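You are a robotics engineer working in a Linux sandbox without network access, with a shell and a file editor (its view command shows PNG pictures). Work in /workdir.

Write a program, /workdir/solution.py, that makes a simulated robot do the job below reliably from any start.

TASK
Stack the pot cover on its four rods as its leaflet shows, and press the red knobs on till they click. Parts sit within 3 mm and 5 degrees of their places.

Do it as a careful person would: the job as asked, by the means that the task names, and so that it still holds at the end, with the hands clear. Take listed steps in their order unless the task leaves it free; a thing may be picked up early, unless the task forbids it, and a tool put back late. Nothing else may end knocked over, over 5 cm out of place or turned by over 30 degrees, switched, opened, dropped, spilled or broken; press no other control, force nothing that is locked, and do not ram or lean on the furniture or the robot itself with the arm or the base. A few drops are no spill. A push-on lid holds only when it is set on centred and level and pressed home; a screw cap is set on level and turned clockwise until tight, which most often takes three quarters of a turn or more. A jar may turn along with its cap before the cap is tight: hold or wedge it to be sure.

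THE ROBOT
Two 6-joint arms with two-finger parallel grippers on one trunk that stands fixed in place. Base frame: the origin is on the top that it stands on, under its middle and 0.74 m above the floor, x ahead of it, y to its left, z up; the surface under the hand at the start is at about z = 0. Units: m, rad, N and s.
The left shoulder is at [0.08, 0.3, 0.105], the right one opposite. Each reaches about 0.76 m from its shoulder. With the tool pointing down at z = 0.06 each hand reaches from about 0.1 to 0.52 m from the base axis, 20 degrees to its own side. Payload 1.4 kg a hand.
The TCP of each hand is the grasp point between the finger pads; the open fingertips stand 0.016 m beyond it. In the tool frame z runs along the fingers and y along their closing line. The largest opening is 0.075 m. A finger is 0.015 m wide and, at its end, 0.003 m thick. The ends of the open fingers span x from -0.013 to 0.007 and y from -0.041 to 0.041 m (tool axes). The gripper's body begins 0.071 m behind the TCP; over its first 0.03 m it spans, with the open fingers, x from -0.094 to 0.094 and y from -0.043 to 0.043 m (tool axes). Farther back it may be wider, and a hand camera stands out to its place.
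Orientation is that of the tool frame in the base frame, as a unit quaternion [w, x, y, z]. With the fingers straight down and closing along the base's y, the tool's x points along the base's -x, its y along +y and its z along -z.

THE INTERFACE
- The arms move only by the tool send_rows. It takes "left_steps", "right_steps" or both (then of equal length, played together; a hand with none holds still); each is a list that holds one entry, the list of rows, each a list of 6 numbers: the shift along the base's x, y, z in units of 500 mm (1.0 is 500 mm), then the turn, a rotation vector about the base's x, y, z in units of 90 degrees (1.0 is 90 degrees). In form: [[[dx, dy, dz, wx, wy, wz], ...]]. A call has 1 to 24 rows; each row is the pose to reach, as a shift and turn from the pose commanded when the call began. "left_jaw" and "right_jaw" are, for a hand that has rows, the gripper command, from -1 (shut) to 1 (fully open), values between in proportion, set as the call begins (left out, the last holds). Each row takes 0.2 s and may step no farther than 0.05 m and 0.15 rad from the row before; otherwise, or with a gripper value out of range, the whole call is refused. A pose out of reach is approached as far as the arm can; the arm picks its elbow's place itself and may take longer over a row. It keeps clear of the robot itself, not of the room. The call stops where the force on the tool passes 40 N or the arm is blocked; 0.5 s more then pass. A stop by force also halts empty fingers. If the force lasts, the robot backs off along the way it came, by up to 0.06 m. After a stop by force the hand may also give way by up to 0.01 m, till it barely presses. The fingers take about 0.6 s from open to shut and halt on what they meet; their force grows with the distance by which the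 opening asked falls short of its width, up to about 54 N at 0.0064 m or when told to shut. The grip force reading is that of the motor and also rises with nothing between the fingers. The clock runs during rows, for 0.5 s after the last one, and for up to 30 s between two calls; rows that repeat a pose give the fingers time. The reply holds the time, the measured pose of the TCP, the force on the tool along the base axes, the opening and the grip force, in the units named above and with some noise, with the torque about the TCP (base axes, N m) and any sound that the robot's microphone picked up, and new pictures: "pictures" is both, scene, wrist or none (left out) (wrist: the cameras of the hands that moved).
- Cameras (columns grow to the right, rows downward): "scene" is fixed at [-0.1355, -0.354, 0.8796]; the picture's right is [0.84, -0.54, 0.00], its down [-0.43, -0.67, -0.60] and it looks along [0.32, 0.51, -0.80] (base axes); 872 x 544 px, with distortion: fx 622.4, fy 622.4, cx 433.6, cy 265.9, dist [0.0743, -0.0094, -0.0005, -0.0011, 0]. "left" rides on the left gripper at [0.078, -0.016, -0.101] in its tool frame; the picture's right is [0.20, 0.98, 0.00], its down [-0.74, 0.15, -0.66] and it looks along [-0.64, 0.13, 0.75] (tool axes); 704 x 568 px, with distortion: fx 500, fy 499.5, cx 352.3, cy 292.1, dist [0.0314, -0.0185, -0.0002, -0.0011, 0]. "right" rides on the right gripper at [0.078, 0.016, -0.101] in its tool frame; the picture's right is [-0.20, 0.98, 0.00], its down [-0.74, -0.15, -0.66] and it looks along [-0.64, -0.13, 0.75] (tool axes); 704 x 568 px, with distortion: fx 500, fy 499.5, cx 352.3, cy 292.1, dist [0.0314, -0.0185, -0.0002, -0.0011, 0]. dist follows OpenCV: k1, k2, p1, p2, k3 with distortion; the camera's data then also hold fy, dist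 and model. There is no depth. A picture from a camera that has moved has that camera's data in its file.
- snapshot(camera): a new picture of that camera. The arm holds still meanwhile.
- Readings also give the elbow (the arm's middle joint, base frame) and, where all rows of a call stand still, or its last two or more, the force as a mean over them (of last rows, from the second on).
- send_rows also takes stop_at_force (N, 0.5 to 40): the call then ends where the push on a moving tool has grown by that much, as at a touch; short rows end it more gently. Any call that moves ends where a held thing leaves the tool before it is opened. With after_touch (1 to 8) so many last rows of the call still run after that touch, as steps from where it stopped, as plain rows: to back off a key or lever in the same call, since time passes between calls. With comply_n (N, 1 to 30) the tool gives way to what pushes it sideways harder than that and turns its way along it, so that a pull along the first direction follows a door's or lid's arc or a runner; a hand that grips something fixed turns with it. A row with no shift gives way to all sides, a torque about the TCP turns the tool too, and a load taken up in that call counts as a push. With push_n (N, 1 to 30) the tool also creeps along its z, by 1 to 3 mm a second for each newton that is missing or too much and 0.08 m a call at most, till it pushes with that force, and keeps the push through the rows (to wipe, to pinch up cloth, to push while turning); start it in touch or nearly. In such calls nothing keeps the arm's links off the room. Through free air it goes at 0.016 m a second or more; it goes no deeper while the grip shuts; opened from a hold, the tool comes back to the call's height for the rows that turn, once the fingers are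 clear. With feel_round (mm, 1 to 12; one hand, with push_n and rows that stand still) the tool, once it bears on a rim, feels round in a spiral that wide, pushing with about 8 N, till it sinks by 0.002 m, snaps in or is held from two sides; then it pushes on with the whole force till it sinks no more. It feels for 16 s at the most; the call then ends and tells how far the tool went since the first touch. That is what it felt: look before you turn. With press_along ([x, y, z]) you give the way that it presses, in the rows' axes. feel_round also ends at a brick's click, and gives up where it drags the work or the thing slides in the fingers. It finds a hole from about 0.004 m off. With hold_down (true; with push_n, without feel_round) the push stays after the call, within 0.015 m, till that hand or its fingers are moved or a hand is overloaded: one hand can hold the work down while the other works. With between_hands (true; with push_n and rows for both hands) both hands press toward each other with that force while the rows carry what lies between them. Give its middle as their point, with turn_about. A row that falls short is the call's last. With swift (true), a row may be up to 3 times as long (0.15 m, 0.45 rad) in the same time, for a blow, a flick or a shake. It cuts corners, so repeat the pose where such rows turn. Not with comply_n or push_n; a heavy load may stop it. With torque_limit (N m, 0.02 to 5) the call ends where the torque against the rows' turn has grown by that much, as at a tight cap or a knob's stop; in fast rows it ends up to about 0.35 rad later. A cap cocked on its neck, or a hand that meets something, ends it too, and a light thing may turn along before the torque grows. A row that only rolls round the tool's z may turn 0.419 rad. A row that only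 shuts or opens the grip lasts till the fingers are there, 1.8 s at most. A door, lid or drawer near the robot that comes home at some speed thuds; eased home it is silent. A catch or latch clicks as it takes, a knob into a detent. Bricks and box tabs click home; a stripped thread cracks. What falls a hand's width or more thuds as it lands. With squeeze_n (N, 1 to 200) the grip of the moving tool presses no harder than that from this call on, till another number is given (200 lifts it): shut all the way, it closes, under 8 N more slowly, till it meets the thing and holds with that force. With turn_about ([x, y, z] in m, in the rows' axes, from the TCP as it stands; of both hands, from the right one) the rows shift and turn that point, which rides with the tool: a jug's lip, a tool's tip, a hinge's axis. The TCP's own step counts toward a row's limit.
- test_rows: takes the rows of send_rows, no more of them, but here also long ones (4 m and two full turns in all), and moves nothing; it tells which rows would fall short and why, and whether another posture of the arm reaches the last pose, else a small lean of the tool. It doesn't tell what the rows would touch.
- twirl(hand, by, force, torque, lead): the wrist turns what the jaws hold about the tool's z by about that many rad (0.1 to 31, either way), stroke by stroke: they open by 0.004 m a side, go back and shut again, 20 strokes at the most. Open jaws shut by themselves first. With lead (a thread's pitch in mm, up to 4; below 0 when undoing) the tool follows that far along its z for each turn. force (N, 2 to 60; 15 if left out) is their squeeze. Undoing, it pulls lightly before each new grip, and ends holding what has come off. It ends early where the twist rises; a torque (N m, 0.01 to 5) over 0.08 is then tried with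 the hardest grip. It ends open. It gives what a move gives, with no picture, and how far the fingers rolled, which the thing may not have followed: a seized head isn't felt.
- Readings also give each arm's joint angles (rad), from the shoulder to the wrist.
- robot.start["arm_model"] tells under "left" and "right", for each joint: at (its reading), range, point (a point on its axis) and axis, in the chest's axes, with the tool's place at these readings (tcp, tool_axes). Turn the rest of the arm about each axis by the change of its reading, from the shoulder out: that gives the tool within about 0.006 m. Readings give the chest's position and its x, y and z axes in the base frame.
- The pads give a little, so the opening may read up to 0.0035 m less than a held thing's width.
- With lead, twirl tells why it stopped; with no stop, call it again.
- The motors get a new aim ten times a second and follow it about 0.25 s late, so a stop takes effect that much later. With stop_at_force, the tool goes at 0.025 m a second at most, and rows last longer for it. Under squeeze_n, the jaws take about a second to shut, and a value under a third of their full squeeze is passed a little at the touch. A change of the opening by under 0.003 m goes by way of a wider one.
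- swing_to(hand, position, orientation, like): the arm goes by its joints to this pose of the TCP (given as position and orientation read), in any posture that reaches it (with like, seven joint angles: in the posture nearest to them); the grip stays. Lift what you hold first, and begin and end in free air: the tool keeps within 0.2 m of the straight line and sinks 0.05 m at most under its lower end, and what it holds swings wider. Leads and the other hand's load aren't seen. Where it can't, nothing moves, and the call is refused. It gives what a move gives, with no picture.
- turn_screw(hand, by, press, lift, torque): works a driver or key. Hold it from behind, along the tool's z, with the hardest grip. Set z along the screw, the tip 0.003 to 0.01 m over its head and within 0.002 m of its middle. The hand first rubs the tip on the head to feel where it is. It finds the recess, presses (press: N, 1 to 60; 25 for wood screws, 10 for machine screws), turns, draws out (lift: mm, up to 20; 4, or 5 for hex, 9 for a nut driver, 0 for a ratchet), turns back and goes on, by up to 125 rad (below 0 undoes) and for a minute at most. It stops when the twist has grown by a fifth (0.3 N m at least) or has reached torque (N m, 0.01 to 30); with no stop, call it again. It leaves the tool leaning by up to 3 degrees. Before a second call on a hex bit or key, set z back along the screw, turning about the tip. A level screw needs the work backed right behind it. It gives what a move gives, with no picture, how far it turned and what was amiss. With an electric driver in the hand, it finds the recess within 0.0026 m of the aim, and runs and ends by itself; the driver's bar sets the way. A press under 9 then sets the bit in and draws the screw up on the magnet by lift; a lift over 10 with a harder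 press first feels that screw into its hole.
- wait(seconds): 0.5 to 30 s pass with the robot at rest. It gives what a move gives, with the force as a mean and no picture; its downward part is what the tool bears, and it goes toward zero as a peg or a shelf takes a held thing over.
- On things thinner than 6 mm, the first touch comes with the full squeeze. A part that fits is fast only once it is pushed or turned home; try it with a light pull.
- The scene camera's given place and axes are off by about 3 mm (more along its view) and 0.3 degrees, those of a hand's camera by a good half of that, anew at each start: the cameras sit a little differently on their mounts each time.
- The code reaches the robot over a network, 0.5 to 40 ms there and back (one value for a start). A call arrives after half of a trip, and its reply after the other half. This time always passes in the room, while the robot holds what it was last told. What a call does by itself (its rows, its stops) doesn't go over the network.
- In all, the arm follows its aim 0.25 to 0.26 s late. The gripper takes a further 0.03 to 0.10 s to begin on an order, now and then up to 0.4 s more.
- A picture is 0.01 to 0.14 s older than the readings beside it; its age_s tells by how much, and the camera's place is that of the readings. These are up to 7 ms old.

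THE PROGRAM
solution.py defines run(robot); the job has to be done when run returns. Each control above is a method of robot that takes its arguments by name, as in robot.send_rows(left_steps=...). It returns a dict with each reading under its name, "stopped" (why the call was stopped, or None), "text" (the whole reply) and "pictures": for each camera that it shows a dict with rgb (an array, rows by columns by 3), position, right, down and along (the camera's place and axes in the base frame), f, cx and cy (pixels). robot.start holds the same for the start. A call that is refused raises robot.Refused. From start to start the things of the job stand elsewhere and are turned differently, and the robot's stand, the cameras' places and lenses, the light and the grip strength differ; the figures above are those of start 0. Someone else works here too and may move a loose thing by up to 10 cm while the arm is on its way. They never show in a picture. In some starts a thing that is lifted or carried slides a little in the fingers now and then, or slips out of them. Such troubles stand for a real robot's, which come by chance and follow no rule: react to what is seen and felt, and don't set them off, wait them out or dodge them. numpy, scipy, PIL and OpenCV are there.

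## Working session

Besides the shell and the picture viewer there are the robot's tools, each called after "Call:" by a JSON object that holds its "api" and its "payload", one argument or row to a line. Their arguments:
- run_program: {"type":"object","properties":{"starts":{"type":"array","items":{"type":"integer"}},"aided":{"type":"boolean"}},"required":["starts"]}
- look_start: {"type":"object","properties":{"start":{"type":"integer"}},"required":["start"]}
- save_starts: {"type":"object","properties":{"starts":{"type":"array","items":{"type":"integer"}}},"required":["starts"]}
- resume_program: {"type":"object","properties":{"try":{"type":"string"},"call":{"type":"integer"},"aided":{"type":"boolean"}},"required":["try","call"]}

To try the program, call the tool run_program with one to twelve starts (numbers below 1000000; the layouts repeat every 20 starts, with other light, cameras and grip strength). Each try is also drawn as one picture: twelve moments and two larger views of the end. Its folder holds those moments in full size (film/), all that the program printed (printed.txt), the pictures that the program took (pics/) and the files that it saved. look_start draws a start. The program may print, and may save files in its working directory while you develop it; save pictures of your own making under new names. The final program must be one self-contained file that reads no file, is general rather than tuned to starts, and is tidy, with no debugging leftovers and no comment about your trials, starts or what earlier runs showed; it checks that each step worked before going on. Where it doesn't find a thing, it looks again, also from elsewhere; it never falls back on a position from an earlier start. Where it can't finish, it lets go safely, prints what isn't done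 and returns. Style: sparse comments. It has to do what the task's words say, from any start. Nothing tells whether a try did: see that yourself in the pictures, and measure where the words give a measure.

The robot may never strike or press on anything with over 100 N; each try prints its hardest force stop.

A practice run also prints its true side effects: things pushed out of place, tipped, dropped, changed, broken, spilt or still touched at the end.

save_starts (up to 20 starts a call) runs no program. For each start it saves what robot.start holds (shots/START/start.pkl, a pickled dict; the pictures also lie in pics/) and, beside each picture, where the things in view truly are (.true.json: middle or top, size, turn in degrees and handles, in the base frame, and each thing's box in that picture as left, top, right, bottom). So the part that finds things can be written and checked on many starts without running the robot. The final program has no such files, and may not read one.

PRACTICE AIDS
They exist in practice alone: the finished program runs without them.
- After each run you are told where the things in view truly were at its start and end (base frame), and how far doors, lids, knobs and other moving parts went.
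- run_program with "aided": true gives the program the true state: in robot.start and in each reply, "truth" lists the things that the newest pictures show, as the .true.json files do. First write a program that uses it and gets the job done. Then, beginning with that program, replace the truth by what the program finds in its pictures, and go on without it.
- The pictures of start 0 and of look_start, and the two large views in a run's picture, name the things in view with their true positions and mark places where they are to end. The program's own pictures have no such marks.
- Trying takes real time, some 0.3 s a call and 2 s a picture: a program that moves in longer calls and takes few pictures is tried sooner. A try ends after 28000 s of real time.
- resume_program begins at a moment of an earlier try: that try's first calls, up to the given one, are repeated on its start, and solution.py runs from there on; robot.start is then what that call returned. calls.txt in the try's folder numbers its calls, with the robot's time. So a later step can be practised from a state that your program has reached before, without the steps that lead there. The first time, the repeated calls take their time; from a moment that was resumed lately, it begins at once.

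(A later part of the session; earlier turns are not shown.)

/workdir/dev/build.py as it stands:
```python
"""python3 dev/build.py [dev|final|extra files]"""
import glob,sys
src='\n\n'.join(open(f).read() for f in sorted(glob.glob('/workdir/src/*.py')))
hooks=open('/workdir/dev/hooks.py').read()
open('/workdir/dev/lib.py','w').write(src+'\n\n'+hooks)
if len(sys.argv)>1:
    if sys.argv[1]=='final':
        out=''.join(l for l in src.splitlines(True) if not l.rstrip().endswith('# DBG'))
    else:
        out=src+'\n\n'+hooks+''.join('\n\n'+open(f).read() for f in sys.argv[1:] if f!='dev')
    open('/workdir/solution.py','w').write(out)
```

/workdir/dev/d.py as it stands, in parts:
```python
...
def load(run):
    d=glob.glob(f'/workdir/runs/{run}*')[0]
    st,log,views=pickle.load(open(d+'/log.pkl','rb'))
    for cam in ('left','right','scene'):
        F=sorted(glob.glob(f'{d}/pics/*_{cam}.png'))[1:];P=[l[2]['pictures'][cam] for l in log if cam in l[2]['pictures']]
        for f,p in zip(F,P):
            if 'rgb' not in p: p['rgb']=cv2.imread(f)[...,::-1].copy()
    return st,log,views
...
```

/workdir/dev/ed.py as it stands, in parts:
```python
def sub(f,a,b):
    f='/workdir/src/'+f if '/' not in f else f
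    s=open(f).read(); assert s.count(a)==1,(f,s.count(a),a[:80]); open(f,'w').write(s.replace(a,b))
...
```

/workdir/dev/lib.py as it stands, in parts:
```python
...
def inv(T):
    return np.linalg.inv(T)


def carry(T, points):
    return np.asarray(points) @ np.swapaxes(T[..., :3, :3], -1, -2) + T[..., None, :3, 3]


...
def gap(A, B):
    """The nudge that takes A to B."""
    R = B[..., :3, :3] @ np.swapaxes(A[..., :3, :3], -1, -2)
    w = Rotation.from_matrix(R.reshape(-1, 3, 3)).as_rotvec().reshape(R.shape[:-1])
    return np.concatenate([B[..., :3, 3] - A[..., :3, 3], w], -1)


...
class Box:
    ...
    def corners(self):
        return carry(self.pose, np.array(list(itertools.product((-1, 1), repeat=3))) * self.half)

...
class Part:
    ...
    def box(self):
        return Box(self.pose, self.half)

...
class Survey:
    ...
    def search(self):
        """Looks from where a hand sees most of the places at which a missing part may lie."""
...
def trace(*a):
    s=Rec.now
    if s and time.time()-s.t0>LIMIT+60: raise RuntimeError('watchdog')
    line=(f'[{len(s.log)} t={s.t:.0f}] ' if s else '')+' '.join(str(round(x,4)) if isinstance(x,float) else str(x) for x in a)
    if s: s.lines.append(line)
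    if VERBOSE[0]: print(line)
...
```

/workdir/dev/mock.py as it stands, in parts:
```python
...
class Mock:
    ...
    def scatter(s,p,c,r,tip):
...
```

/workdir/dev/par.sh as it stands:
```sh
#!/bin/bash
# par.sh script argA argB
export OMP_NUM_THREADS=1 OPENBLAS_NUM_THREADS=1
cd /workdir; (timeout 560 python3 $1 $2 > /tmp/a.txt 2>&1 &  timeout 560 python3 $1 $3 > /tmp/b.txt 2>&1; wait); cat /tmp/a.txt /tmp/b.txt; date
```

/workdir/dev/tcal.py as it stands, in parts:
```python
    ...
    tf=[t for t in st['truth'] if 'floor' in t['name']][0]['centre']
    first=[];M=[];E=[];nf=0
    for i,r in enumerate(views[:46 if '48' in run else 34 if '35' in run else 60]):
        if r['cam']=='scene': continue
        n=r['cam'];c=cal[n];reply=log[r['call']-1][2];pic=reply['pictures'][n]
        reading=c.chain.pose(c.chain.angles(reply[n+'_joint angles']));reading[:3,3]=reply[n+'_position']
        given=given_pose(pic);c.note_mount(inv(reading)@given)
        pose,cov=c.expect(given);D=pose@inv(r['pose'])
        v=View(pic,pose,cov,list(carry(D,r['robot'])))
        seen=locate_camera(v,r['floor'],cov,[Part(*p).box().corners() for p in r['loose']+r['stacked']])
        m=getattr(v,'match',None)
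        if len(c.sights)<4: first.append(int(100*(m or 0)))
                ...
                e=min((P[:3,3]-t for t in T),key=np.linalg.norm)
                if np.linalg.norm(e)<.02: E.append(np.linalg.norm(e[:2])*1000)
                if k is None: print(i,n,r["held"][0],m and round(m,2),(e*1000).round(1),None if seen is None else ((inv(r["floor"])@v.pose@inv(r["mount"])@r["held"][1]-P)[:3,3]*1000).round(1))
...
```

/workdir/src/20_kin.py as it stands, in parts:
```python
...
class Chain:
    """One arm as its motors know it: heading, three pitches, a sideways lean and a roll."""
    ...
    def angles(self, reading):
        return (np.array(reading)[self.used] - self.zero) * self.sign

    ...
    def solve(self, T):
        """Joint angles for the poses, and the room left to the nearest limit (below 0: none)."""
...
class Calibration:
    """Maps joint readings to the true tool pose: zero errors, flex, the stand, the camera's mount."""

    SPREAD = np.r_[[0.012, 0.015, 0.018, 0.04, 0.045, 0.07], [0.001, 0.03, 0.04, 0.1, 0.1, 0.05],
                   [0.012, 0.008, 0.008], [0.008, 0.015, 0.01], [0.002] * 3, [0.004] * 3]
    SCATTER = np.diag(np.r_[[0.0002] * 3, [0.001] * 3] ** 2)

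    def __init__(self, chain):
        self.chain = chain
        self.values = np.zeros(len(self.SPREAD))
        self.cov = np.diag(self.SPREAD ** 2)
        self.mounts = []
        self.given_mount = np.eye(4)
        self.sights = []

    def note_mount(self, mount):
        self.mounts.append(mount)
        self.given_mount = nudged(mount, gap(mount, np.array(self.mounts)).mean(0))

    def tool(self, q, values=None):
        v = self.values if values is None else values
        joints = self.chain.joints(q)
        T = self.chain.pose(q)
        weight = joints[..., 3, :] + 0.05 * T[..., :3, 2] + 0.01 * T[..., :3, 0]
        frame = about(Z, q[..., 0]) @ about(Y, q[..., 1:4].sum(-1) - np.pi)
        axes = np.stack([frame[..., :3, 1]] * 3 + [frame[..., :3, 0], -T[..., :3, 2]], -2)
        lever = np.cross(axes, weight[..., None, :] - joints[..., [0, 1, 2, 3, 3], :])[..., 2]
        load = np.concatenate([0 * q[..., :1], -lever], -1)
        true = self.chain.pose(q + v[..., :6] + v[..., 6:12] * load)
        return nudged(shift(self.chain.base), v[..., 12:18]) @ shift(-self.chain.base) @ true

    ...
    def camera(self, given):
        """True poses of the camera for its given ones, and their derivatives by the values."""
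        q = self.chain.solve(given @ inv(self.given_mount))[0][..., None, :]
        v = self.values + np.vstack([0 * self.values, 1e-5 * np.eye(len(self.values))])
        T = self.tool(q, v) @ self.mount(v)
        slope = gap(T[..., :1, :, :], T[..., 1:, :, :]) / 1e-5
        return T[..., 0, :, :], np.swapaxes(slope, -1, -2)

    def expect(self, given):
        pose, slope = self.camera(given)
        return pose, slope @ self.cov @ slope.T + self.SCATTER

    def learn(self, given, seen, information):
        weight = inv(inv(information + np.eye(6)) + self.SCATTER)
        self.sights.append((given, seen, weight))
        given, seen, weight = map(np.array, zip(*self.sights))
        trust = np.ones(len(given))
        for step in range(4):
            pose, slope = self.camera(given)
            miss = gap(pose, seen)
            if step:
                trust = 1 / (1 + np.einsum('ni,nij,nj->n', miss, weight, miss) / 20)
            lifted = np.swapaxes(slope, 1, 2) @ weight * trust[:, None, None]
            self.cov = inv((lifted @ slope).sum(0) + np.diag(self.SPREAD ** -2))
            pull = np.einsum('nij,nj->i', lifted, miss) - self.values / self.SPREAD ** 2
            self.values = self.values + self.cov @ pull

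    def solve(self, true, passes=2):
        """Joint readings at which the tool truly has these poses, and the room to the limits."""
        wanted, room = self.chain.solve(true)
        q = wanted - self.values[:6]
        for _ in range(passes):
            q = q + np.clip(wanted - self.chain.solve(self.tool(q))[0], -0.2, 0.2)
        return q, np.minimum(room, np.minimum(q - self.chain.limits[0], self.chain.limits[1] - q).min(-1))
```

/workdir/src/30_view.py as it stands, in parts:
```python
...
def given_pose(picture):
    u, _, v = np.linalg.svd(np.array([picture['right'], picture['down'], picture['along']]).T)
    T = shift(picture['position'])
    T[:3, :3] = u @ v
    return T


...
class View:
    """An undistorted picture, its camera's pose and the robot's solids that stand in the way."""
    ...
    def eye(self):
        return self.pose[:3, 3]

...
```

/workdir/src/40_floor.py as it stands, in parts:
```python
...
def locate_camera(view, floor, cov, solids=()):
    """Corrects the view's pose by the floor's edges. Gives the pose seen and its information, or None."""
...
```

```bash
cd /workdir && grep -v "    found\|settle\|at grasp\|look \|gripped" runs/014_start48/trace.txt | cut -c1-130 | awk -F'[[ ]' '$2>=183 && $2<=222'; echo; grep -v "    found\|settle\|look \|in hand\|ease" runs/014_start44/trace.txt | cut -c1-150 | awk -F'[[ ]' '$2>=125' | head -60
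```

```text
[183 t=349]   in hand 0.5561 0.879 [ 2.2 -1.1 -1.2 -0.6 32.5 -0.9]
[190 t=361]   on rods 0.5886 0.2434 1.0 [ 0.1 -1.1 -0.6 11.9  8.1 -2.6]
[190 t=361] TROUBLE the blue slat does not seem to be home
[192 t=363]   on rods 0.8941 0.8079 1.0 [ 1.2  0.3  0.9 -1.7 27.4  0.7]
[192 t=363] plan ('right', 'white [ 400.8 -370.1   27.3] yaw 0 tilt 0 m 0.81 s 1.09', 'seat', 'lean', 24, array([-4.,  0.,  5.]), 
[195 t=371] plan ('right', 'white [ 401.7 -370.1   27.2] yaw 0 tilt 0 m 0.88 s 1.72', 'seat', 'lean', 24, array([-4.,  0.,  5.]), 
[197 t=375]   pre-grasp 0.8482 0.4934 [ 0.1  1.3  0.1 -8.8 -0.9  1.5]
[199 t=378]   ease [-0.2  1.5 -0.4 -1.8 -6.6  7.6] [-0.2  0.1  2.3]
[203 t=385]   in hand 0.6924 0.6667 [-1.5  0.6  1.9  1.8 -5.5  0.7]
[205 t=389]   in hand 0.7811 0.6467 [ 1.5 -0.1  3.3  0.1  3.3 -0.2]
[207 t=392]   in hand 0.7659 0.6527 [-0.  -0.   0.1  0.2  1.  -0.2]
[211 t=396]   ease [ 0.2  0.4 -0.5  1.8 -3.7  2.4] [1.  0.3 1.8]
[212 t=397]   ease [-0.  -0.1  0.4 -1.4 -2.   1.9] [1.6 0.2 5.5]
[215 t=400]   on rods 0.9166 0.3816 1.0 [-0.3 -0.3  0.7 -6.  -2.1  0.2]
[215 t=400] plan ('right', 'white [460.8 -92.6  26.8] yaw 74 tilt 0 m 0.68 s 0.94', 'seat', 'lean', 8, array([-4.,  0.,  5.]), 3.0
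[217 t=404] plan ('right', 'white [460.7 -93.8  26.9] yaw 74 tilt 0 m 0.83 s 1.22', 'seat', 'lean', 8, array([-4.,  0.,  5.]), 2.9
[219 t=409]   pre-grasp 0.7859 0.5789 [ 0.6 -0.5  1.3 -1.3 -3.8 -0.6]
[221 t=411]   ease [-0.3 -0.7 -0.6  0.2 -2.  -0.3] [ 0.1 -0.2  1.4]

[127 t=251]   on rods 0.7414 0.4408 1.0 [-0.8 -0.   3.1 -8.6 -9.6 -5.1]
[127 t=251] TROUBLE the white slat does not seem to be home
[129 t=253]   on rods 0.8035 0.8889 0.93925095 [-0.4 -0.2  0.7  1.2 -1.8 -1.3]
[129 t=253] plan ('left', 'white [398.  328.9  26.9] yaw 35 tilt 0 m 0.73 s 1.38', 'seat', 'lean', 40, array([-4.,  0.,  5.]), 1.3, array([376.7, -48.
[132 t=260] plan ('left', 'white [398.1 329.1  26.8] yaw 35 tilt 0 m 0.87 s 1.66', 'seat', 'lean', 40, array([-4.,  0.,  5.]), 0.5, array([376.7, -48.
[134 t=264]   pre-grasp 0.8144 0.4398 [ 0.7 -0.4  0.3  2.6  2.4 -2. ]
[136 t=266]   at grasp [-1.2  1.6 -1.2  3.   0.2 -0.5]
[137 t=268]   gripped 0.0272 [-1.4  1.3 -1.3 -4.1  7.6 -6. ] [ 0.05 -0.26  4.42]
[150 t=286]   on rods 0.7999 0.2892 1.0 [-0.4  0.   0.4  0.1 -3.2 -1.3]
[150 t=286] plan ('left', 'red [162.2 117.5  13.8] yaw 0 tilt 0 m 0.92 s 1.53', 'seat', 'lean', 20, array([-3.4,  0. ,  5.7]), 0.1, array([248.6,  15.
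[152 t=293] plan ('left', 'red [162.2 117.3  13.4] yaw -0 tilt 0 m 0.74 s 2.15', 'seat', 'lean', 20, array([-3.4,  0. ,  5.7]), 0.4, array([248.6,  15
[154 t=296]   pre-grasp 0.724 1.0 [ 0.2 -0.3  0.6  0.8 -1.7 -0.3]
[156 t=299]   at grasp [ 0.2 -0.2 -0.9 -0.   4.5 -2.7]
[157 t=300]   gripped 0.0246 [ 0.4 -0.5 -0.8 -0.3  6.1 -3. ] [-0.57 -0.22  4.89]
[167 t=313]    sound: heard snap
[170 t=316]   on rods 0.8314 1.0 1.0 [-0.1 -0.3  1.1 -8.4  1.1 -0. ]
[170 t=316] plan ('right', 'red [ 180.6 -203.4   13.7] yaw 0 tilt 0 m 0.96 s 0.86', 'seat', 'lean', 10, array([-2.7,  0. ,  5.6]), 1.1, array([ 248.9,
[173 t=325] plan ('right', 'red [ 181.6 -201.5   13.6] yaw -0 tilt 0 m 0.80 s 2.50', 'seat', 'lean', 10, array([-2.7,  0. ,  5.6]), 0.6, array([ 248.9
[175 t=328]   pre-grasp 0.8573 1.0 [-0.5  0.7  0.2 -6.3  2.6 -0.1]
[177 t=331]   at grasp [ 0.6 -0.7 -1.  -0.2 -0.5  2.5]
[178 t=332]   gripped 0.0247 [ 0.1 -0.2 -0.9  0.6 -0.4  5.6] [-1.14  0.17  0.22]
[187 t=344]    sound: heard snap
[190 t=347]   on rods 0.7454 1.0 1.0 [-0.2  0.5  0.5  3.3  5.3 -0. ]
[190 t=347] plan ('right', 'red [ 468.3 -135.4   25.3] yaw -0 tilt 0 m 0.91 s 1.11', 'seat', 'lean', 20, array([-3.4,  0. ,  5.7]), 0.3, array([ 376.9
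[192 t=352] plan ('right', 'red [ 458.5 -135.    25.8] yaw -0 tilt 0 m 0.82 s 2.49', 'seat', 'lean', 20, array([-3.4,  0. ,  5.7]), 0.6, array([ 376.9
[194 t=356]   pre-grasp 0.7056 1.0 [ 0.5  0.7  0.2  2.9  1.1 -0.2]
[196 t=359]   at grasp [-0.6 -0.9 -0.8 -1.6 -0.7 -1. ]
[197 t=360]   gripped 0.0248 [-0.4 -1.2  0.4  2.9  0.3 -2.3] [-0.21 -0.51  0.46]
[206 t=373]    sound: heard snap
[209 t=376]   on rods 0.8781 1.0 1.0 [ 0.3 -0.1  1.   2.3  3.   0. ]
[209 t=376] plan ('left', 'red [153.3 303.7  13.7] yaw 0 tilt 0 m 0.59 s 0.46', 'seat', 'lean', -20, array([-0.6,  0. ,  5.7]), 5.6, array([376.6,  16
[212 t=383] plan ('right', 'red [152.1 299.   12.7] yaw 63 tilt 102 m 0.79 s 2.20', 'relay', 'lean', -60, array([ 1.5,  0. , 19. ]), 11.9, array([ 340
[215 t=392] plan ('right', 'red [156.  304.9  13.2] yaw 66 tilt 95 m 0.73 s 1.81', 'relay', 'lean', -50, array([ 1.1,  0. , 18.4]), 10.2, array([ 340.
[217 t=396]   pre-grasp 0.0484 1.0 [-0.3  0.4  0.3 -0.5  0.3 -1. ]
[217 t=396] TROUBLE the knob is no longer where it was seen
[217 t=396] plan ('left', 'red [156.  304.9  13.2] yaw 66 tilt 95 m 0.73 s 1.81', 'relay', 'lean', 70, array([-5.8,  0. , 19.6]), 11.5, array([340. , 
[221 t=409] plan ('left', 'red [151.4 300.3  13.2] yaw 63 tilt 96 m 0.61 s 2.24', 'relay', 'lean', 70, array([-5.8,  0. , 19.6]), 11.6, array([340. , 
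[223 t=413]   pre-grasp 0.5752 1.0 [ 0.1  0.1 -0.4  0.7 -0.4  2.9]
[225 t=415]   at grasp [-0.7  0.7 -2.  -5.5 -4.1  7.5]
[226 t=416]   gripped 0.0 [ 0.4  0.3 -0.8 -8.6 -8.7  4.1] [ 1.47 -0.93  2.66]
[227 t=417] TROUBLE the grip missed the knob
[228 t=419] plan ('left', 'red [151.4 300.3  13.2] yaw 63 tilt 96 m 0.61 s 2.24', 'relay', 'lean', 70, array([-5.8,  0. , 19.6]), 14.6, array([340. , 
[230 t=422] plan ('left', 'red [138.6 312.5  13.1] yaw 55 tilt 94 m 0.65 s 2.26', 'relay', 'lean', -120, array([ 1.5,  0. , 14.5]), 7.6, array([160. ,
[233 t=432]   pre-grasp 0.6795 1.0 [ 0.6 -1.4  0.7 -4.1  2.6  2.1]
[235 t=435]   at grasp [-0.   0.7  0.5  4.6  1.  -0.2]
[236 t=436]   gripped 0.0243 [ 0.2  0.3  0.6 -0.7  6.2 -0.8] [ 0.34 -0.28  0.44]
[243 t=446] plan ('left', 'red [160.  180.   13.5] yaw -18 tilt 90 m 0.65 s 0.40', 'relay', 'lean', -60, array([1.5, 0. , 7.5]), 2.9, array([250. , 12
[245 t=450] plan ('left', 'red [166.1 180.9  12.8] yaw 31 tilt 96 m 0.79 s 2.09', 'relay', 'lean', -60, array([1.5, 0. , 7.5]), 2.9, array([250. , 120
[247 t=454]   pre-grasp 0.6659 1.0 [-0.9 -0.8 -2.2 -0.4  0.7 -0.1]
[249 t=456]   at grasp [-0.8 -1.3 -1.2  6.2 -1.2 -5.9]
[250 t=457]   gripped 0.0241 [-0.7 -2.2 -1.1  1.4 -2.6 -1.8] [-1.65 -1.62  8.32]
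[258 t=473] plan ('left', 'red [250.  120.   25.5] yaw -150 tilt 0 m 0.79 s 0.40', 'seat', 'lean', 20, array([-3.4,  0. ,  8.7]), 0.8, array([376.6,  
[260 t=480] plan ('left', 'red [243.4 118.8  25.3] yaw 0 tilt 0 m 0.80 s 2.24', 'seat', 'lean', 20, array([-3.4,  0. ,  8.7]), 0.8, array([376.6,  16.
[262 t=484]   pre-grasp 0.8495 1.0 [ 0.3 -0.5  0.8  0.1 -1.6  0.3]
[264 t=486]   at grasp [ 0.2  0.  -0.4  0.8  0.7  3.1]
[265 t=487]   gripped 0.024 [ 0.2  0.  -0.1  1.4  1.4  3.1] [-0.06 -0.18  0.64]
[274 t=498]    sound: heard snap
[277 t=501]   on rods 0.6916 1.0 1.0 [ 0.5 -0.2  0.7 -0.4 -5.6 -0. ]
```

```bash
cd /workdir/dev && cat > /tmp/a.py <<'E'
import sys;sys.path.insert(0,'/workdir/dev')
from d import *
def show(run,calls,n,kind):
    st,log,views=pickle.load(open(f'/workdir/runs/{run}/log.pkl','rb'))
    for c in calls:
        r=log[c-1][2];p=np.array(r[n+'_position'])
        T=[t for t in r.get('truth') or [] if kind in t['name']]
        t=min(T,key=lambda t:np.linalg.norm(t['centre']-p)) if T else None
        print(c,'pic' if r['pictures'] else '   ',round(r['time_s'],2),(p*1000).round(1),t and (np.array(t['centre'])*1000),t and ((t['centre']-p)*1000).round(1),t and (t['yaw'],t['tilt']),[round(q['age_s'],2) for q in r['pictures'].values()])
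show('014_start48',range(130,146),'left','blue')
st,log,views=pickle.load(open(f'/workdir/runs/014_start40/log.pkl','rb'))
show('014_start40',range(views[18]['call']-1,views[20]['call']+4),'left','yellow')
st,log,views=pickle.load(open(f'/workdir/runs/014_start44/log.pkl','rb'))
last=None
for c,r in enumerate([st]+[l[2] for l in log]):
    for t in r.get('truth') or []:
        if 'knob' in t['name'] and t['centre'][1]>.25:
            s=(t['centre'],t['yaw'],t['tilt'])
            if s!=last: print(c,s)
            last=s
E
python3 /tmp/a.py
```

```text
130     254.4 [312.9 -56.7 192.9] [313. -71. 195.] [  0.1 -14.3   2.1] (-1.0, 5) []
131 pic 255.1 [312.5 -57.  193. ] [313. -71. 195.] [  0.5 -14.    2. ] (-1.0, 5) [0.02]
132     260.8 [310.1 -67.1 159.7] [313. -80. 161.] [  2.9 -12.9   1.3] (0.0, 5) []
133 pic 261.6 [310.1 -67.1 159.5] [313. -80. 161.] [  2.9 -12.9   1.5] (0.0, 5) [0.03]
134     267.1 [310.9 -68.3 147.7] [313. -81. 150.] [  2.1 -12.7   2.3] (0.0, 3) []
135 pic 267.9 [310.7 -68.7 148. ] [313. -81. 150.] [  2.3 -12.3   2. ] (0.0, 3) [0.03]
136     269.4 [311.8 -68.8 143.9] [313. -82. 146.] [  1.2 -13.2   2.1] (0.0, 1) []
137     270.5 [313.4 -69.4 143.9] [315. -82. 146.] [  1.6 -12.6   2.1] (0.0, 1) []
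138     271.5 [308.8 -68.2 157.7] [309. -82. 159.] [  0.2 -13.8   1.3] (0.0, 4) []
139     272.3 [311.9 -68.1 159.1] [312. -82. 160.] [  0.1 -13.9   0.9] (0.0, 4) []
140 pic 273.0 [311.9 -68.1 158.8] [312. -82. 160.] [  0.1 -13.9   1.2] (0.0, 4) [0.01]
141     275.5 [312.9 -67.9 146. ] [315. -80. 147.] [  2.1 -12.1   1. ] (0.0, 2) []
142 pic 276.2 [312.8 -67.8 145.6] [315. -80. 147.] [  2.2 -12.2   1.4] (0.0, 2) [0.04]
143     277.1 [314.  -68.9 149. ] [316. -81. 151.] [  2.  -12.1   2. ] (0.0, 1) []
144     277.8 [315.  -70.  148.4] [317. -82. 150.] [  2.  -12.    1.6] (0.0, 1) []
145     278.6 [315.2 -69.5 146.4] [317. -82. 148.] [  1.8 -12.5   1.6] (0.0, 1) []
61     156.9 [377.  141.8 210.5] [377. 150. 200.] [  0.    8.2 -10.5] (91.0, 9) []
62 pic 157.6 [377.  141.6 209.9] [377. 150. 199.] [  0.    8.4 -10.9] (91.0, 9) [0.03]
63     159.9 [376.8 142.2 173.5] [377. 151. 162.] [  0.2   8.8 -11.5] (90.0, 9) []
64 pic 160.6 [376.7 142.3 174. ] [377. 151. 163.] [  0.3   8.7 -11. ] (90.0, 9) [0.04]
65     161.4 [378.3 142.2 162.2] [377. 149. 151.] [ -1.3   6.8 -11.2] (90.0, 6) []
66 pic 162.1 [378.4 142.3 162.2] [377. 149. 151.] [ -1.4   6.7 -11.2] (90.0, 6) [0.04]
67     163.0 [378.4 141.4 161. ] [378. 149. 149.] [ -0.4   7.6 -12. ] (90.0, 6) []
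68     164.4 [381.2 141.5 137.9] [379. 149. 126.] [ -2.2   7.5 -11.9] (90.0, 1) []
69     168.3 [380.4 140.5  54.4] [379. 149.  43.] [ -1.4   8.5 -11.4] (90.0, 0) []
0 ([0.155, 0.298, 0.013], 155.0, 90)
226 ([0.143, 0.309, 0.013], -30.0, 90)
227 ([0.142, 0.311, 0.013], -41.0, 87)
228 ([0.143, 0.31, 0.013], -33.0, 90)
236 ([0.143, 0.31, 0.013], -32.0, 90)
237 ([0.154, 0.305, 0.057], -32.0, 90)
```

```bash
cd /workdir/dev && cat > tplay.py <<'E'
import sys;sys.path.insert(0,'/workdir/dev')
from d import *
import os,time
runs=[r for r in sorted(os.listdir('/workdir/runs')) if r.startswith(('011','012','014')) and r not in('014_start22','012_start34','014_start35','014_start48')]
k=int(sys.argv[1]);out=[]
for run in runs[k::2]:
    st,log,views=load(run)
    for n in('left','right'):
        c=Calibration(Chain(st['arm_model'][n],np.array(st['chest position'])))
        def rd(reply):
            reading=c.chain.pose(c.chain.angles(reply[n+'_joint angles']));reading[:3,3]=reply[n+'_position'];return reading
        Q=[c.chain.solve(rd(st))[0]]
        for l in log: Q.append(c.chain.solve(rd(l[2]))[0] if n+'_position' in l[2] else Q[-1])
        S=[]
        for i,r in enumerate(views):
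            if r['cam']!=n: continue
            reply=log[r['call']-1][2];pic=reply['pictures'][n]
            given=given_pose(pic);c.note_mount(inv(rd(reply))@given)
            pose,cov=c.expect(given);D=pose@inv(r['pose'])
            J=c.camera(given)[1][:,:6];cov=cov+J@np.diag([.003,.001,.001,.001,.002,.002])**2@J.T
            v=View(pic,pose,cov,list(carry(D,r['robot'])))
            seen=locate_camera(v,r['floor'],cov,[Part(*p).box().corners() for p in r['loose']+r['stacked']])
            if seen is not None:
                c.learn(given,*seen);S.append((r['call'],given,seen[0],seen[1],v.match,r['held'] and r['held'][0]))
        out.append((run,n,c.chain,c.given_mount,np.array(Q),S,[l[1] for l in log]))
pickle.dump(out,open(f'/tmp/play{k}.pkl','wb'))
E
cd .. && bash dev/par.sh dev/tplay.py 0 1 && cat > /tmp/a.py <<'E'
import sys;sys.path.insert(0,'/workdir/dev')
from d import *
import matplotlib;matplotlib.use('Agg')
E
python3 /tmp/a.py; cat > /tmp/a.py <<'E'
import sys;sys.path.insert(0,'/workdir/dev')
from d import *
D=pickle.load(open('/tmp/play0.pkl','rb'))+pickle.load(open('/tmp/play1.pkl','rb'))
def states(Q,b):
    th=Q[0].copy();out=[]
    for q in Q:
        th=np.clip(th,q-b,q+b);out.append((th-q)/b)
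    return np.array(out)
R=[];P=[]
for run,n,chain,mount,Q,S,kw in D:
    if len(S)<10: continue
    c=Calibration(chain);c.given_mount=mount
    for s in S: c.learn(*s[1:4])
    pose,J=c.camera(np.array([s[1] for s in S]));miss=gap(pose,np.array([s[2] for s in S]))+J@c.values
    stt=states(Q,0.003)[[s[0] for s in S]]
    A=np.concatenate([J,J[:,:,:6]*stt[:,None,:]],2)
    N=np.array([inv(s[3]+np.eye(6))+np.diag([.0001]*3+[.0005]*3)**2 for s in S])+J[:,:,:6]@np.diag([.001]*6)**2@np.swapaxes(J[:,:,:6],1,2)
    W=inv(N);H=(np.swapaxes(A,1,2)@W@A).sum(0)+np.diag(np.r_[c.SPREAD,[.005]*6]**-2.)
    x=np.linalg.solve(H,np.einsum('nji,njk,nk->i',A,W,miss))
    res=miss-A@x
    P.append(x[-6:]);print(run,n,len(S),(x[-6:]*1000).round(1),'chi',np.einsum('ni,nij,nj->n',res,W,res).mean().round(1))
    for j,r,w,s,ss in zip(J,res,W,stt,S):
        h=j[:,0]@w@j[:,0];R.append((s[0],(j[:,0]@w@r)/h+x[-6]*s[0],h**-.5,abs(Q[ss[0]][0]-Q[ss[0]-2][0])))
print((np.mean(P,0)*1000).round(2),(np.std(P,0)*1000).round(2))
R=np.array(R);R=R[R[:,2]<.0016]
for lo,hi in((-1.01,-.9),(-.9,-.4),(-.4,.4),(.4,.9),(.9,1.01)):
  for a,b in((0,.03),(.03,9)):
    m=(R[:,0]>lo)&(R[:,0]<=hi)&(R[:,3]>a)&(R[:,3]<b);print(lo,hi,a,m.sum(),(R[m,1].mean()*1000).round(1),(R[m,1].std()*1000).round(1))
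E
python3 /tmp/a.py
```

```text
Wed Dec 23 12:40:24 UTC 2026
011_start30 left 13 [ 0.3  0.3 -0.6 -1.   0.2  0.8] chi 2.6
011_start30 right 42 [ 0.8  0.1  0.   0.1  0.1 -0.2] chi 2.4
011_start37 left 16 [ 0.6 -0.   0.   0.2  0.7  0.8] chi 2.1
011_start37 right 32 [ 1.6 -0.2 -0.3 -0.2  0.3  0.7] chi 1.5
012_start21 left 10 [ 1.5  0.5  0.6 -0.1  0.3  0. ] chi 2.2
012_start21 right 44 [1.1 0.5 0.4 0.5 0.2 0.3] chi 2.2
012_start23 left 11 [ 2.  -0.1 -1.3 -1.1  0.8  1.1] chi 1.7
012_start23 right 36 [0.7 0.3 0.2 0.4 0.6 0.6] chi 2.1
012_start26 left 10 [ 0.7  0.2  0.3 -0.2  0.1  0.4] chi 1.4
012_start26 right 47 [ 0.8 -0.1 -0.2  0.  -0.1  0.1] chi 2.4
012_start33 right 51 [ 0.8  0.2 -0.2 -0.1  0.3  0.5] chi 2.7
014_start38 left 29 [ 1.   0.5 -0.1 -0.3  0.2  0.2] chi 2.7
014_start38 right 23 [ 0.4  0.3  0.1 -0.  -0.3 -0.2] chi 2.4
014_start40 left 46 [ 1.3  0.2  0.1 -0.1  0.4  0.6] chi 1.9
014_start47 left 47 [ 1.2  0.2 -0.1 -0.3  0.4  0.4] chi 2.4
014_start56 left 20 [1.1 0.4 0.1 0.8 0.2 0.4] chi 1.7
014_start56 right 29 [ 0.6  0.3 -0.2  0.2  0.1 -0.2] chi 1.4
011_start34 right 72 [ 0.6  0.3  0.   0.1 -0.1 -0. ] chi 2.6
011_start45 left 24 [0.6 0.7 1.  0.2 0.4 0.8] chi 2.3
011_start45 right 43 [ 0.1 -0.1 -0.2  0.5 -0.  -0.3] chi 3.0
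012_start22 left 54 [ 1.6 -0.  -0.3 -0.4  0.9 -0.1] chi 1.8
012_start24 left 20 [ 1.4  0.2 -0.1 -0.2 -0.  -0.1] chi 1.8
012_start24 right 33 [ 0.8  0.2  0.1  0.5  0.1 -0. ] chi 3.2
012_start29 left 15 [ 0.9  0.2 -0.1 -0.1  1.   0.3] chi 2.1
012_start29 right 35 [ 0.8  0.5  0.2 -0.1 -0.2 -0.1] chi 1.8
014_start32 right 41 [ 0.4  0.3  0.1  0.1 -0.   0. ] chi 2.1
014_start39 left 19 [ 1.   0.7  0.7  0.5 -0.2  0.1] chi 2.5
014_start39 right 39 [0.7 0.2 0.1 0.3 0.4 0.3] chi 2.5
014_start44 left 28 [ 0.4  0.4 -0.1 -0.2 -0.6 -0.7] chi 2.7
014_start44 right 29 [ 0.5  0.2  0.1  0.6  0.6 -0.4] chi 4.2
014_start51 left 43 [ 0.9  0.1  0.   0.8 -0.2  0. ] chi 1.9
014_start51 right 10 [1.8 0.5 0.8 0.9 1.4 0.6] chi 1.9
014_start57 left 16 [ 0.1  0.4 -0.2 -0.4  0.7  0.4] chi 2.0
014_start57 right 36 [ 1.3  0.4 -0.   0.2  0.1  0.4] chi 1.8
[0.89 0.26 0.03 0.06 0.27 0.22] [0.46 0.22 0.41 0.44 0.4  0.4 ]
-1.01 -0.9 0 106 -1.4 1.1
-1.01 -0.9 0.03 199 -0.5 1.5
-0.9 -0.4 0 79 -0.9 1.5
-0.9 -0.4 0.03 53 -0.1 1.3
-0.4 0.4 0 93 -0.0 1.3
-0.4 0.4 0.03 11 -0.6 1.3
0.4 0.9 0 84 0.7 1.3
0.4 0.9 0.03 59 0.4 1.6
0.9 1.01 0 136 1.3 1.2
0.9 1.01 0.03 172 0.5 1.6Traceback (most recent call last):
  File "/tmp/a.py", line 3, in <module>
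    import matplotlib;matplotlib.use('Agg')
    ^^^^^^^^^^^^^^^^^
ModuleNotFoundError: No module named 'matplotlib'
```

```bash
cd /workdir && cat > dev/tthread.py <<'E'
import glob,re,sys,numpy as np
tot={};
for f in sorted(sum([glob.glob(f'/workdir/runs/{a}*/trace.txt') for a in sys.argv[1:]],[])):
    kind=None;n=0;out=[]
    for l in open(f):
        m=re.search(r"plan \('(\w+)', '(\w+)",l)
        if m: kind=m.group(2);arm=m.group(1)
        if 'gripped' in l: n=0
        if 'in hand' in l: n+=1
        if 'on rods' in l and n:
            if n>3: out.append((arm,kind,n,l.split()[0][1:]))
            tot.setdefault(kind,[]).append(n);n=0
    print(f.split('/')[3],out)
print({k:(len(v),sum(x>4 for x in v)) for k,v in tot.items()})
E
python3 dev/tthread.py 012 014; cat src/70_plan.py
```

```text
012_start21 []
012_start22 []
012_start23 []
012_start24 []
012_start26 []
012_start29 []
012_start33 []
012_start34 []
014_start22 []
014_start32 []
014_start35 [('left', 'white', 11, '192'), ('left', 'red', 7, '222'), ('left', 'red', 7, '254'), ('left', 'red', 7, '287')]
014_start38 []
014_start39 []
014_start40 []
014_start44 []
014_start47 []
014_start48 [('right', 'yellow', 7, '66'), ('right', 'yellow', 7, '101'), ('left', 'blue', 14, '190'), ('right', 'white', 7, '250')]
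014_start51 []
014_start56 []
014_start57 []
{'yellow': (40, 2), 'blue': (40, 1), 'white': (40, 2), 'red': (78, 3)}
# ---------------------------------------------------------------- choosing grips

APPROACH = 0.045
HOVER = 0.005
STAND_OFF = 0.018
OPENINGS = (0.054, 0.039)
RELEASE = 0.040


class Grips:
    """The ways to hold a kind of part: tool poses in the part's frame, and their costs."""

    def __init__(self, is_knob):
        if is_knob:
            leans = np.arange(-120, 121, 10) * DEG
            self.lean, rise = np.array(list(itertools.product(leans, (0, 0.003, 0.0115)))).T
            pinch, pad = -0.004 * Z, np.array([-0.002, 0, 0.0095]) + rise[:, None] * Z
            self.cost = 1.5 * np.minimum((self.lean - 10 * DEG) ** 2, 1) + (rise / 0.005) ** 2
            self.seats = (np.abs(self.lean - 10 * DEG) < 45 * DEG) & (rise < 0.005)
            self.spins = about(Z, np.arange(0, 360, 15) * DEG)
        else:
            leans = np.array([-20, -10, 0, 8, 14, 19, 24, 31, 40]) * DEG
            offsets = (0, -0.015, 0.015, -0.04, 0.04)
            self.lean, offset, rise = np.array(list(itertools.product(leans, offsets, (0, 0.009)))).T
            pinch, pad = np.c_[offset, 0 * offset, rise], np.array([-0.004, 0, 0.005])
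            self.cost = 2 * (self.lean - 19 * DEG) ** 2 + 40 * np.abs(offset) + 35 * rise
            self.seats = np.abs(offset) < 0.02
            self.spins = about(Z, [0, np.pi])
        self.poses = shift(pinch) @ about(Y, -self.lean) @ DOWN @ shift(-pad)


GRIPS = {is_knob: Grips(is_knob) for is_knob in (False, True)}


@dataclasses.dataclass
class Move:
    """Take the part with the tool at a pose, where it lies in the hand so, and bring it to the goal."""
    cost: float
    arm: Arm
    part: Part
    in_hand: np.ndarray
    tool: np.ndarray = None
    opening: float = None
    goal: np.ndarray = None
    seat: Part = None


def raised(tool, height):
    """The tool moved up in the plane of its fingers."""
    y = tool[..., :3, 1]
    return shift(height * unit(Z - y * y[..., 2:])) @ tool


def way_up(tool):
    return [raised(tool, height) for height in (0, 0.012, 0.028, APPROACH)]


def way_off_rods(goal, half_height, tilt):
    """Poses of a part from its seat to the stand-off over the rods. It may tilt as it leaves their tips."""
    tips = ROD_TOP + half_height - goal[..., 2:3, 3]
    foot = shift(-half_height * Z)
    low = [shift(share * np.maximum(tips - 0.02, 0) * Z) @ goal for share in (0, 0.3, 1)]
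    return low + [shift((tips + height) * Z) @ goal @ foot @ about(X, share * tilt) @ inv(foot)
                  for height, share in ((HOVER, 0.65), (STAND_OFF, 1))]


def reach_cost(arm, stages, passes=1, spare=1):
    """Cost of the postures at the first and last tool poses; infinite out of reach."""
    cost = 0
    for tools in (stages[0], stages[-1]):
        q, slack = arm.calibration.solve(tools, passes)
        usable = (slack > 0.01 + 0.04 * spare) & (tools[..., 2, 2] < -0.35)
        cost = cost + np.where(usable, 2.5 * np.maximum(0.25 - slack, 0) + 0.3 * q[..., 4] ** 2
                               + 0.3 * np.maximum(q[..., 1] - 0.3, 0), np.inf)
    return cost


def access_cost(arm, stages, opening, without=(), spare=1):
    """As reach_cost, but also infinite where the arm would touch something at one of the stages."""
    cost = reach_cost(arm, stages, spare=spare)
    for k, tools in enumerate(stages):
        live = np.isfinite(cost)
        if live.any():
            q, slack = arm.calibration.solve(tools[live])
            room = arm.room(q, opening, without=without, cap=0.013)
            tight = 25 * (0.013 - room) if k else 150 * (np.maximum(0.004 - room, 0) + arm.crowding(tools[live]))
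            cost[live] += np.where((room > 0.004 * spare - 0.003) & (slack > 0.02 * spare), tight, np.inf)
    return cost


def grip_frames(part, as_ball):
    """Frames in which to apply the grips, the part's pose in each once it is squeezed, and their costs."""
    spins = GRIPS[part.is_knob].spins
    frame, holes_up = face_up(part)
    if as_ball:
        leans = about(X, np.linspace(-0.48, 0.48, 9))
        frames = (shift(frame[:3, 3] + 0.002 * Z) @ spins[:, None] @ leans).reshape(-1, 4, 4)
        return frames, inv(frames) @ frame, 3 * np.abs(frames[:, 2, 1])
    if part.is_knob:
        frames = frame @ about(Z, np.arctan2(frame[2, 1], frame[2, 0])) @ spins
        cost = 3 * np.abs(frames[:, 2, 1])
    else:
        roll = np.arctan2(frame[2, 1], frame[2, 2])
        rolls = np.array([0, -0.5, -1]) * roll if abs(roll) > 0.1 else np.array([0, -0.2, 0.2])
        frames = ((frame @ about(X, rolls))[:, None] @ spins).reshape(-1, 4, 4)
        cost = 4 * np.abs(rolls).repeat(2)
    return frames, about(X, np.full(len(frames), 0 if holes_up else np.pi / 2)), cost


def pick_options(arm, part, as_ball=False):
    """For each grip, the best move that takes the part by it, with no goal yet. A knob may be taken as a ball."""
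    grips = GRIPS[part.is_knob].poses
    frames, squeezed, extra = grip_frames(part, as_ball)
    tools, openings = frames[:, None] @ grips, (0.039, 0.033) if as_ball else OPENINGS
    cost = np.array([access_cost(arm, way_up(tools), opening, [part]) + extra[:, None] + 0.4 * k
                     for k, opening in enumerate(openings)])
    for name, tool in part.failures:
        if name == arm.name:
            cost += 3 * np.exp(-np.sum(gap(tool, tools)[..., 3:] ** 2, -1) / 0.3)
    wide, which = np.divmod(cost.reshape(-1, len(grips)).argmin(0), len(frames))
    return [Move(cost[w, f, g], arm, part, inv(grips[g]) @ squeezed[f], tools[f, g], openings[w])
            for g, (w, f) in enumerate(zip(wide, which))]


def threading_cost(arm, seat, goals, grips, spare=1):
    """The least cost of bringing a part down on the rods by these grips, and its tilt at their tips."""
    tilts = np.array([0] if seat.is_knob else [0, -0.08, 0.08, -0.16, 0.16])
    cost = np.array([access_cost(arm, [pose @ grips for pose in way_off_rods(goals, seat.half[2], tilt)],
                                 RELEASE, spare=spare) + 3 * abs(tilt) for tilt in tilts])
    return cost.min(0), tilts[cost.argmin(0)]


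def seat_options(arm, seats):
    """For each grip: the least cost of bringing a part to a seat, with the goal and the seat."""
    grips = GRIPS[seats[0].is_knob]
    goals = np.concatenate([seat.pose @ grips.spins for seat in seats])
    cost = np.full((len(goals), len(grips.poses)), np.inf)
    cost[:, grips.seats] = threading_cost(arm, seats[0], goals[:, None], grips.poses[grips.seats])[0]
    if not seats[0].is_knob:
        hole = carry(inv(grips.poses @ arm.calibration.mount()), [[-ROD_SPAN, 0, SLAT_HALF[2]]])[:, 0]
        cost += 0.5 * (hole[:, 1] < -0.55 * hole[:, 2])  # The camera should see the near hole.
    best = cost.argmin(0)
    return 1.5 * (cost.min(0) + grips.cost), goals[best], [seats[k // len(grips.spins)] for k in best]


def free_spots(world, part, spare):
    """Level poses for the part that have room round them."""
    xy = np.array(list(itertools.product(np.arange(0.13, 0.5, 0.03), np.arange(-0.54, 0.55, 0.03))))
    xy = xy[world.board().distance(np.c_[xy, 0 * xy[:, 0]]) < 0.12]
    spots = shift(np.c_[xy, world.ground(xy) + part.half[2]])
    spots = (spots[:, None] @ about(Z, np.arange(0, 180, 180 if part.is_knob else 15) * DEG)).reshape(-1, 4, 4)
    axis = np.linspace(-1, 1, 9)[:, None] * (part.half[0] - part.half[1]) * X
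    rim = Box(np.eye(4), [0.02 + spare] * 3 if part.is_knob else [0.045, 0.014 + spare, 0]).corners()
    level = np.ptp(world.ground(carry(spots, rim)), axis=1) == 0
    level &= world.ground(carry(spots, 1.4 * axis)).max(1) < spots[:, 2, 3] - 0.01
    stack = Box(world.floor, [FLOOR_HALF + 0.02 * part.is_knob] * 3)
    boxes = world.MAST + [world.leaflet(), stack] + world.parts([part])
    room = np.min([box.distance(carry(spots, axis)).min(1) for box in boxes], 0)
    return spots[level & (room > 0.04 + spare)]


def resting_ways(part, righting):
    """Poses, from a spot, in which the hand may let go of the part, and their costs.

    To be righted, a slat is rolled past its tipping point, and a knob is stood up as far as the hand can tilt.
    """
    if not righting:
        angles, cost = np.zeros(1), np.zeros(1)
    elif part.is_knob:
        angles = np.array([0, -10, 10, -20, 20, -30, 30]) * DEG
        cost = 8 * angles ** 2
    else:
        angles, cost = np.array([28, 34, 146, 152, -28, -34, -146, -152]) * DEG, np.tile([0, 0.6, 0.6, 0], 2)
    spins = about(Z, np.arange(0, 360, 30 if part.is_knob else 180) * DEG)
    ways = (spins[:, None] @ about(Y if part.is_knob else X, angles)).reshape(-1, 4, 4)
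    lift = -carry(ways, part.skin)[..., 2].min(1) - part.half[2]
    return shift(lift[:, None] * Z) @ ways, np.tile(cost, len(spins))


def best_relay(world, holds, spots, righting, next_grips):
    """The best of the holds, with a goal at one of the spots. next_grips has each arm's costs of the grips to follow."""
    part = holds[0].part
    grips = GRIPS[part.is_knob]
    onward = []
    for arm, cost in next_grips.items():
        for g in np.argsort(cost)[:3]:
            if np.isfinite(cost[g]):
                tools = spots[:, None] @ grips.spins @ grips.poses[g]
                onward.append((arm, tools, reach_cost(arm, way_up(tools), 0).min(1) + cost[g]))
    detour = 12 + 10 * apart(spots, world.floor) * (1 if next_grips else -0.3)
    value = np.minimum.reduce([detour] + [cost for _, _, cost in onward])
    ways, way_cost = resting_ways(part, righting)
    best = None
    for hold in holds:
        arm, grip = hold.arm, inv(hold.in_hand)
        hand = carry(spots[0] @ ways @ grip, hand_solids(0.03, arm.side).reshape(-1, 3))
        above_table = hand[..., 2].min(1) > spots[0, 2, 3] - part.half[2]
        goals = spots[:, None] @ ways[above_table]
        if not goals.size:
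            continue
        failed = sum(np.exp(-(apart(spots, tool) / 0.05) ** 2) for _, tool in part.failures)
        fixed = hold.cost + way_cost[above_table] + (value + apart(spots, part.pose) + 3 * failed)[:, None]
        bound = fixed + reach_cost(arm, way_up(goals @ grip), 0)
        order = np.argsort(bound, axis=None)[:min(np.isfinite(bound).sum(), 1500)]
        for batch in np.array_split(order, len(order) // 60 + 1):
            index = np.unravel_index(batch, bound.shape)
            if not len(batch) or (best and bound[index][0] > best.cost - 0.3):
                break
            total = fixed[index] + access_cost(arm, way_up(goals[index] @ grip), 0.033, [part])
            for k in np.argsort(total)[:4]:
                if total[k] < (best.cost if best else np.inf):
                    s = index[0][k]
                    if not any(np.isfinite(access_cost(a, way_up(t[s]), OPENINGS[0], [part])).any()
                               for a, t, _ in onward):
                        total[k] += detour[s] - value[s]
                    if not best or total[k] < best.cost:
                        best = dataclasses.replace(hold, cost=total[k], goal=goals[index][k])
    return best


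def relay(world, holds, seatings, upright):
    """The best of the holds, with a goal on the table from which the part can be taken on toward a seat."""
    part, arm = holds[0].part, holds[0].arm
    spots = free_spots(world, part, 0.0 if upright else 0.015)
    spots = spots[apart(spots, part.pose) > (0.04 if upright else -1)]
    if not len(spots):
        return None
    move = best_relay(world, holds, spots, not upright, {a: cost for a, (cost, _, _) in seatings.items()})
    if move is None and part.is_knob and not upright:
        # The knob is laid down again where it can be gripped from its dome's side, and so be stood up.
        lying = (spots[::2, None] @ about(Z, np.arange(0, 360, 30) * DEG) @ about(Y, np.pi / 2)).reshape(-1, 4, 4)
        cost = np.where(np.abs(GRIPS[True].lean + 50 * DEG) < 0.01, GRIPS[True].cost, np.inf)
        move = best_relay(world, holds, lying, False, {arm: cost, arm.other: cost})
    return move


def plan_relay(world, picks, seatings):
    """As relay, from each arm's options to pick a part: the best grip for each lean."""
    part = picks[0][0].part
    grips = GRIPS[part.is_knob]
    upright = part.tilt() < 0.6
    holds = []
    for options in picks:
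        cost = np.array([move.cost for move in options]) + 0.6 * grips.cost
        chosen = [g for lean in np.unique(grips.lean)
                  for g in np.argsort(np.where(grips.lean == lean, cost, np.inf))[:2]]
        chosen = sorted({g for g in chosen if np.isfinite(cost[g])}, key=lambda g: cost[g])
        holds += [dataclasses.replace(options[g], cost=cost[g]) for g in chosen[:8 if upright else 30]]
    return relay(world, sorted(holds, key=lambda move: move.cost), seatings, upright) if holds else None


def plan_move(world, arms, parts, seats, busy=None):
    """The best next move for one of the parts: to a seat if possible, else to a better place."""
    seatings = {arm: seat_options(arm, seats) for arm in arms}
    if not any(np.isfinite(cost).any() for cost, _, _ in seatings.values()):
        return None
    picks = {part: [pick_options(arm, part) for arm in arms] for part in parts}
    for move in (move for part in parts for options in picks[part] for move in options):
        move.cost += 0.7 * (move.arm is not busy) - move.part.match
    moves = [dataclasses.replace(move, cost=move.cost + cost, goal=goal, seat=seat)
             for part in parts if part.tilt() < 0.6 for arm, options in zip(arms, picks[part])
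             for move, cost, goal, seat in zip(options, *seatings[arm]) if np.isfinite(move.cost + cost)]
    if moves:
        return min(moves, key=lambda move: move.cost)
    relays = (plan_relay(world, picks[part], seatings)
              for part in sorted(parts, key=lambda p: len(p.failures) - p.match))
    awkward = (plan_relay(world, [pick_options(arm, part, as_ball=True) for arm in arms], seatings)
               for part in parts if part.is_knob)
    return next(filter(None, itertools.chain(relays, awkward)), None)


def plan_rescue(world, arms, kind):
    """A move that fetches a later part from a place where the growing stack would shut it in."""
    for part in world.loose:
        below = LAYERS[LAYERS.index(kind):LAYERS.index(part.kind)]
        if not below or len(part.failures) > 1 or world.cover()[0].distance(part.pose[:3, 3]) > 0.058:
            continue
        stacked = world.stacked
        world.stacked = stacked + [seat for layer in below for seat in world.free_seats(layer)]
        later = min(move.cost + cost for arm in arms
                    for move, cost in zip(pick_options(arm, part), GRIPS[part.is_knob].cost))
        world.stacked = stacked
        if later > 4:
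            seatings = {arm: seat_options(arm, world.free_seats(part.kind)) for arm in arms}
            move = plan_relay(world, [pick_options(arm, part) for arm in arms], seatings)
            trace('rescue', brief(part), later, move and move.cost)  # DBG
            if move:
                return move
    return None


def plan_clearing(world, arms, wanted):
    """A move that takes away a loose part which lies close to one of the wanted parts or seats."""
    def distance(part):
        return min(other.box().distance(carry(part.pose, part.skin)).min() for other in wanted if other is not part)

    relays = (plan_relay(world, [pick_options(arm, part) for arm in arms], {})
              for part in sorted(world.loose, key=distance) if distance(part) < 0.03)
    return next(filter(None, relays), None)
```

```bash
cd /workdir && cp -r src /tmp/src_a && sed -n 66,73p src/20_kin.py && cat > /tmp/e.py <<'E'
import sys;sys.path.insert(0,'/workdir/dev')
from ed import *
sub('20_kin.py','''    SCATTER = np.diag(np.r_[[0.0002] * 3, [0.001] * 3] ** 2)
''','''    SCATTER = np.diag(np.r_[[0.0002] * 3, [0.001] * 3] ** 2)
    PLAY = 0.0016
''')
sub('20_kin.py','''        self.sights = []

''','''        self.sights = []
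        self.lag = 0.0

    def note_turn(self, angle):
        """The first joint bears no weight, so it trails its motor by its play."""
        self.lag = np.clip(self.lag - angle, -self.PLAY, self.PLAY)

''')
sub('20_kin.py','q + v[..., :6] + v[..., 6:12] * load)','q + v[..., :6] + v[..., 6:12] * load + self.lag * np.eye(6)[0])')
sub('20_kin.py','''    def expect(self, given):
        pose, slope = self.camera(given)
        return pose, slope @ self.cov @ slope.T + self.SCATTER

    def learn(self, given, seen, information):
        weight = inv(inv(information + np.eye(6)) + self.SCATTER)
        self.sights.append((given, seen, weight))
        given, seen, weight = map(np.array, zip(*self.sights))
''','''    def scatter(self, slope):
        return self.SCATTER + np.outer(slope[:, 0], slope[:, 0]) * self.NOISE ** 2

    def expect(self, given):
        pose, slope = self.camera(given)
        return pose, slope @ self.cov @ slope.T + self.scatter(slope)

    def learn(self, given, seen, information):
        weight = inv(inv(information + np.eye(6)) + self.scatter(self.camera(given)[1]))
        self.sights.append((given, seen, weight, self.lag))
        given, seen, weight, lag = map(np.array, zip(*self.sights))
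''')
sub('20_kin.py','miss = gap(pose, seen)\n','miss = gap(pose, seen) - slope[..., 0] * (lag - self.lag)[:, None]\n')
sub('/workdir/dev/tcal.py',"    first=[];","    Calibration.PLAY,Calibration.NOISE=eval(os.environ.get('PN','(Calibration.PLAY,0.001)'));done=0;lq={}\n    first=[];")
sub('/workdir/dev/tcal.py',"        if r['cam']=='scene': continue\n","""        if r['cam']=='scene': continue
        for l in log[done:r['call']]:
            for n,c in cal.items():
                if n+'_position' in l[2]:
                    rd=c.chain.pose(c.chain.angles(l[2][n+'_joint angles']));rd[:3,3]=l[2][n+'_position'];q=c.chain.solve(rd)[0][0]
                    c.note_turn(q-lq.get(n,q));lq[n]=q
        done=r['call']
""")
sub('/workdir/dev/tcal.py',"E.append(np.linalg.norm(e[:2])*1000)","E.append(np.linalg.norm(e[:2])*1000) if r['held'][0]!='red' or run>'014' else 0")
E
python3 /tmp/e.py && python3 dev/build.py && for pn in "0,0" "0,.0012" ".0016,0" ".0016,.001" ".0025,.001"; do echo $pn; PN=$pn bash dev/par.sh dev/tcal.py 0 1 | python3 -c "
import sys,re,numpy as np
A=np.array([[float(x) for x in re.search(r'mean ([\d.]+) false (\d+) err mean ([\d.]+) max ([\d.]+)',l).groups()] for l in sys.stdin if 'mean' in l]);print(len(A),A.mean(0).round(3),A.max(0))"; done
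```

```text
class Calibration:
    """Maps joint readings to the true tool pose: zero errors, flex, the stand, the camera's mount."""

    SPREAD = np.r_[[0.012, 0.015, 0.018, 0.04, 0.045, 0.07], [0.001, 0.03, 0.04, 0.1, 0.1, 0.05],
                   [0.012, 0.008, 0.008], [0.008, 0.015, 0.01], [0.002] * 3, [0.004] * 3]
    SCATTER = np.diag(np.r_[[0.0002] * 3, [0.001] * 3] ** 2)
0,0
22 [0.759 0.136 0.778 1.732] [0.824 1.    1.28  2.9  ]
0,.0012
22 [0.775 0.136 0.745 1.505] [0.83 2.   1.04 2.3 ]
.0016,0
22 [0.759 0.409 0.67  1.514] [0.82 1.   1.05 2.8 ]
.0016,.001
22 [0.773 0.136 0.633 1.355] [0.828 1.    0.91  2.3  ]
.0025,.001
22 [0.77  0.182 0.661 1.427] [0.825 1.    0.99  2.7  ]
```

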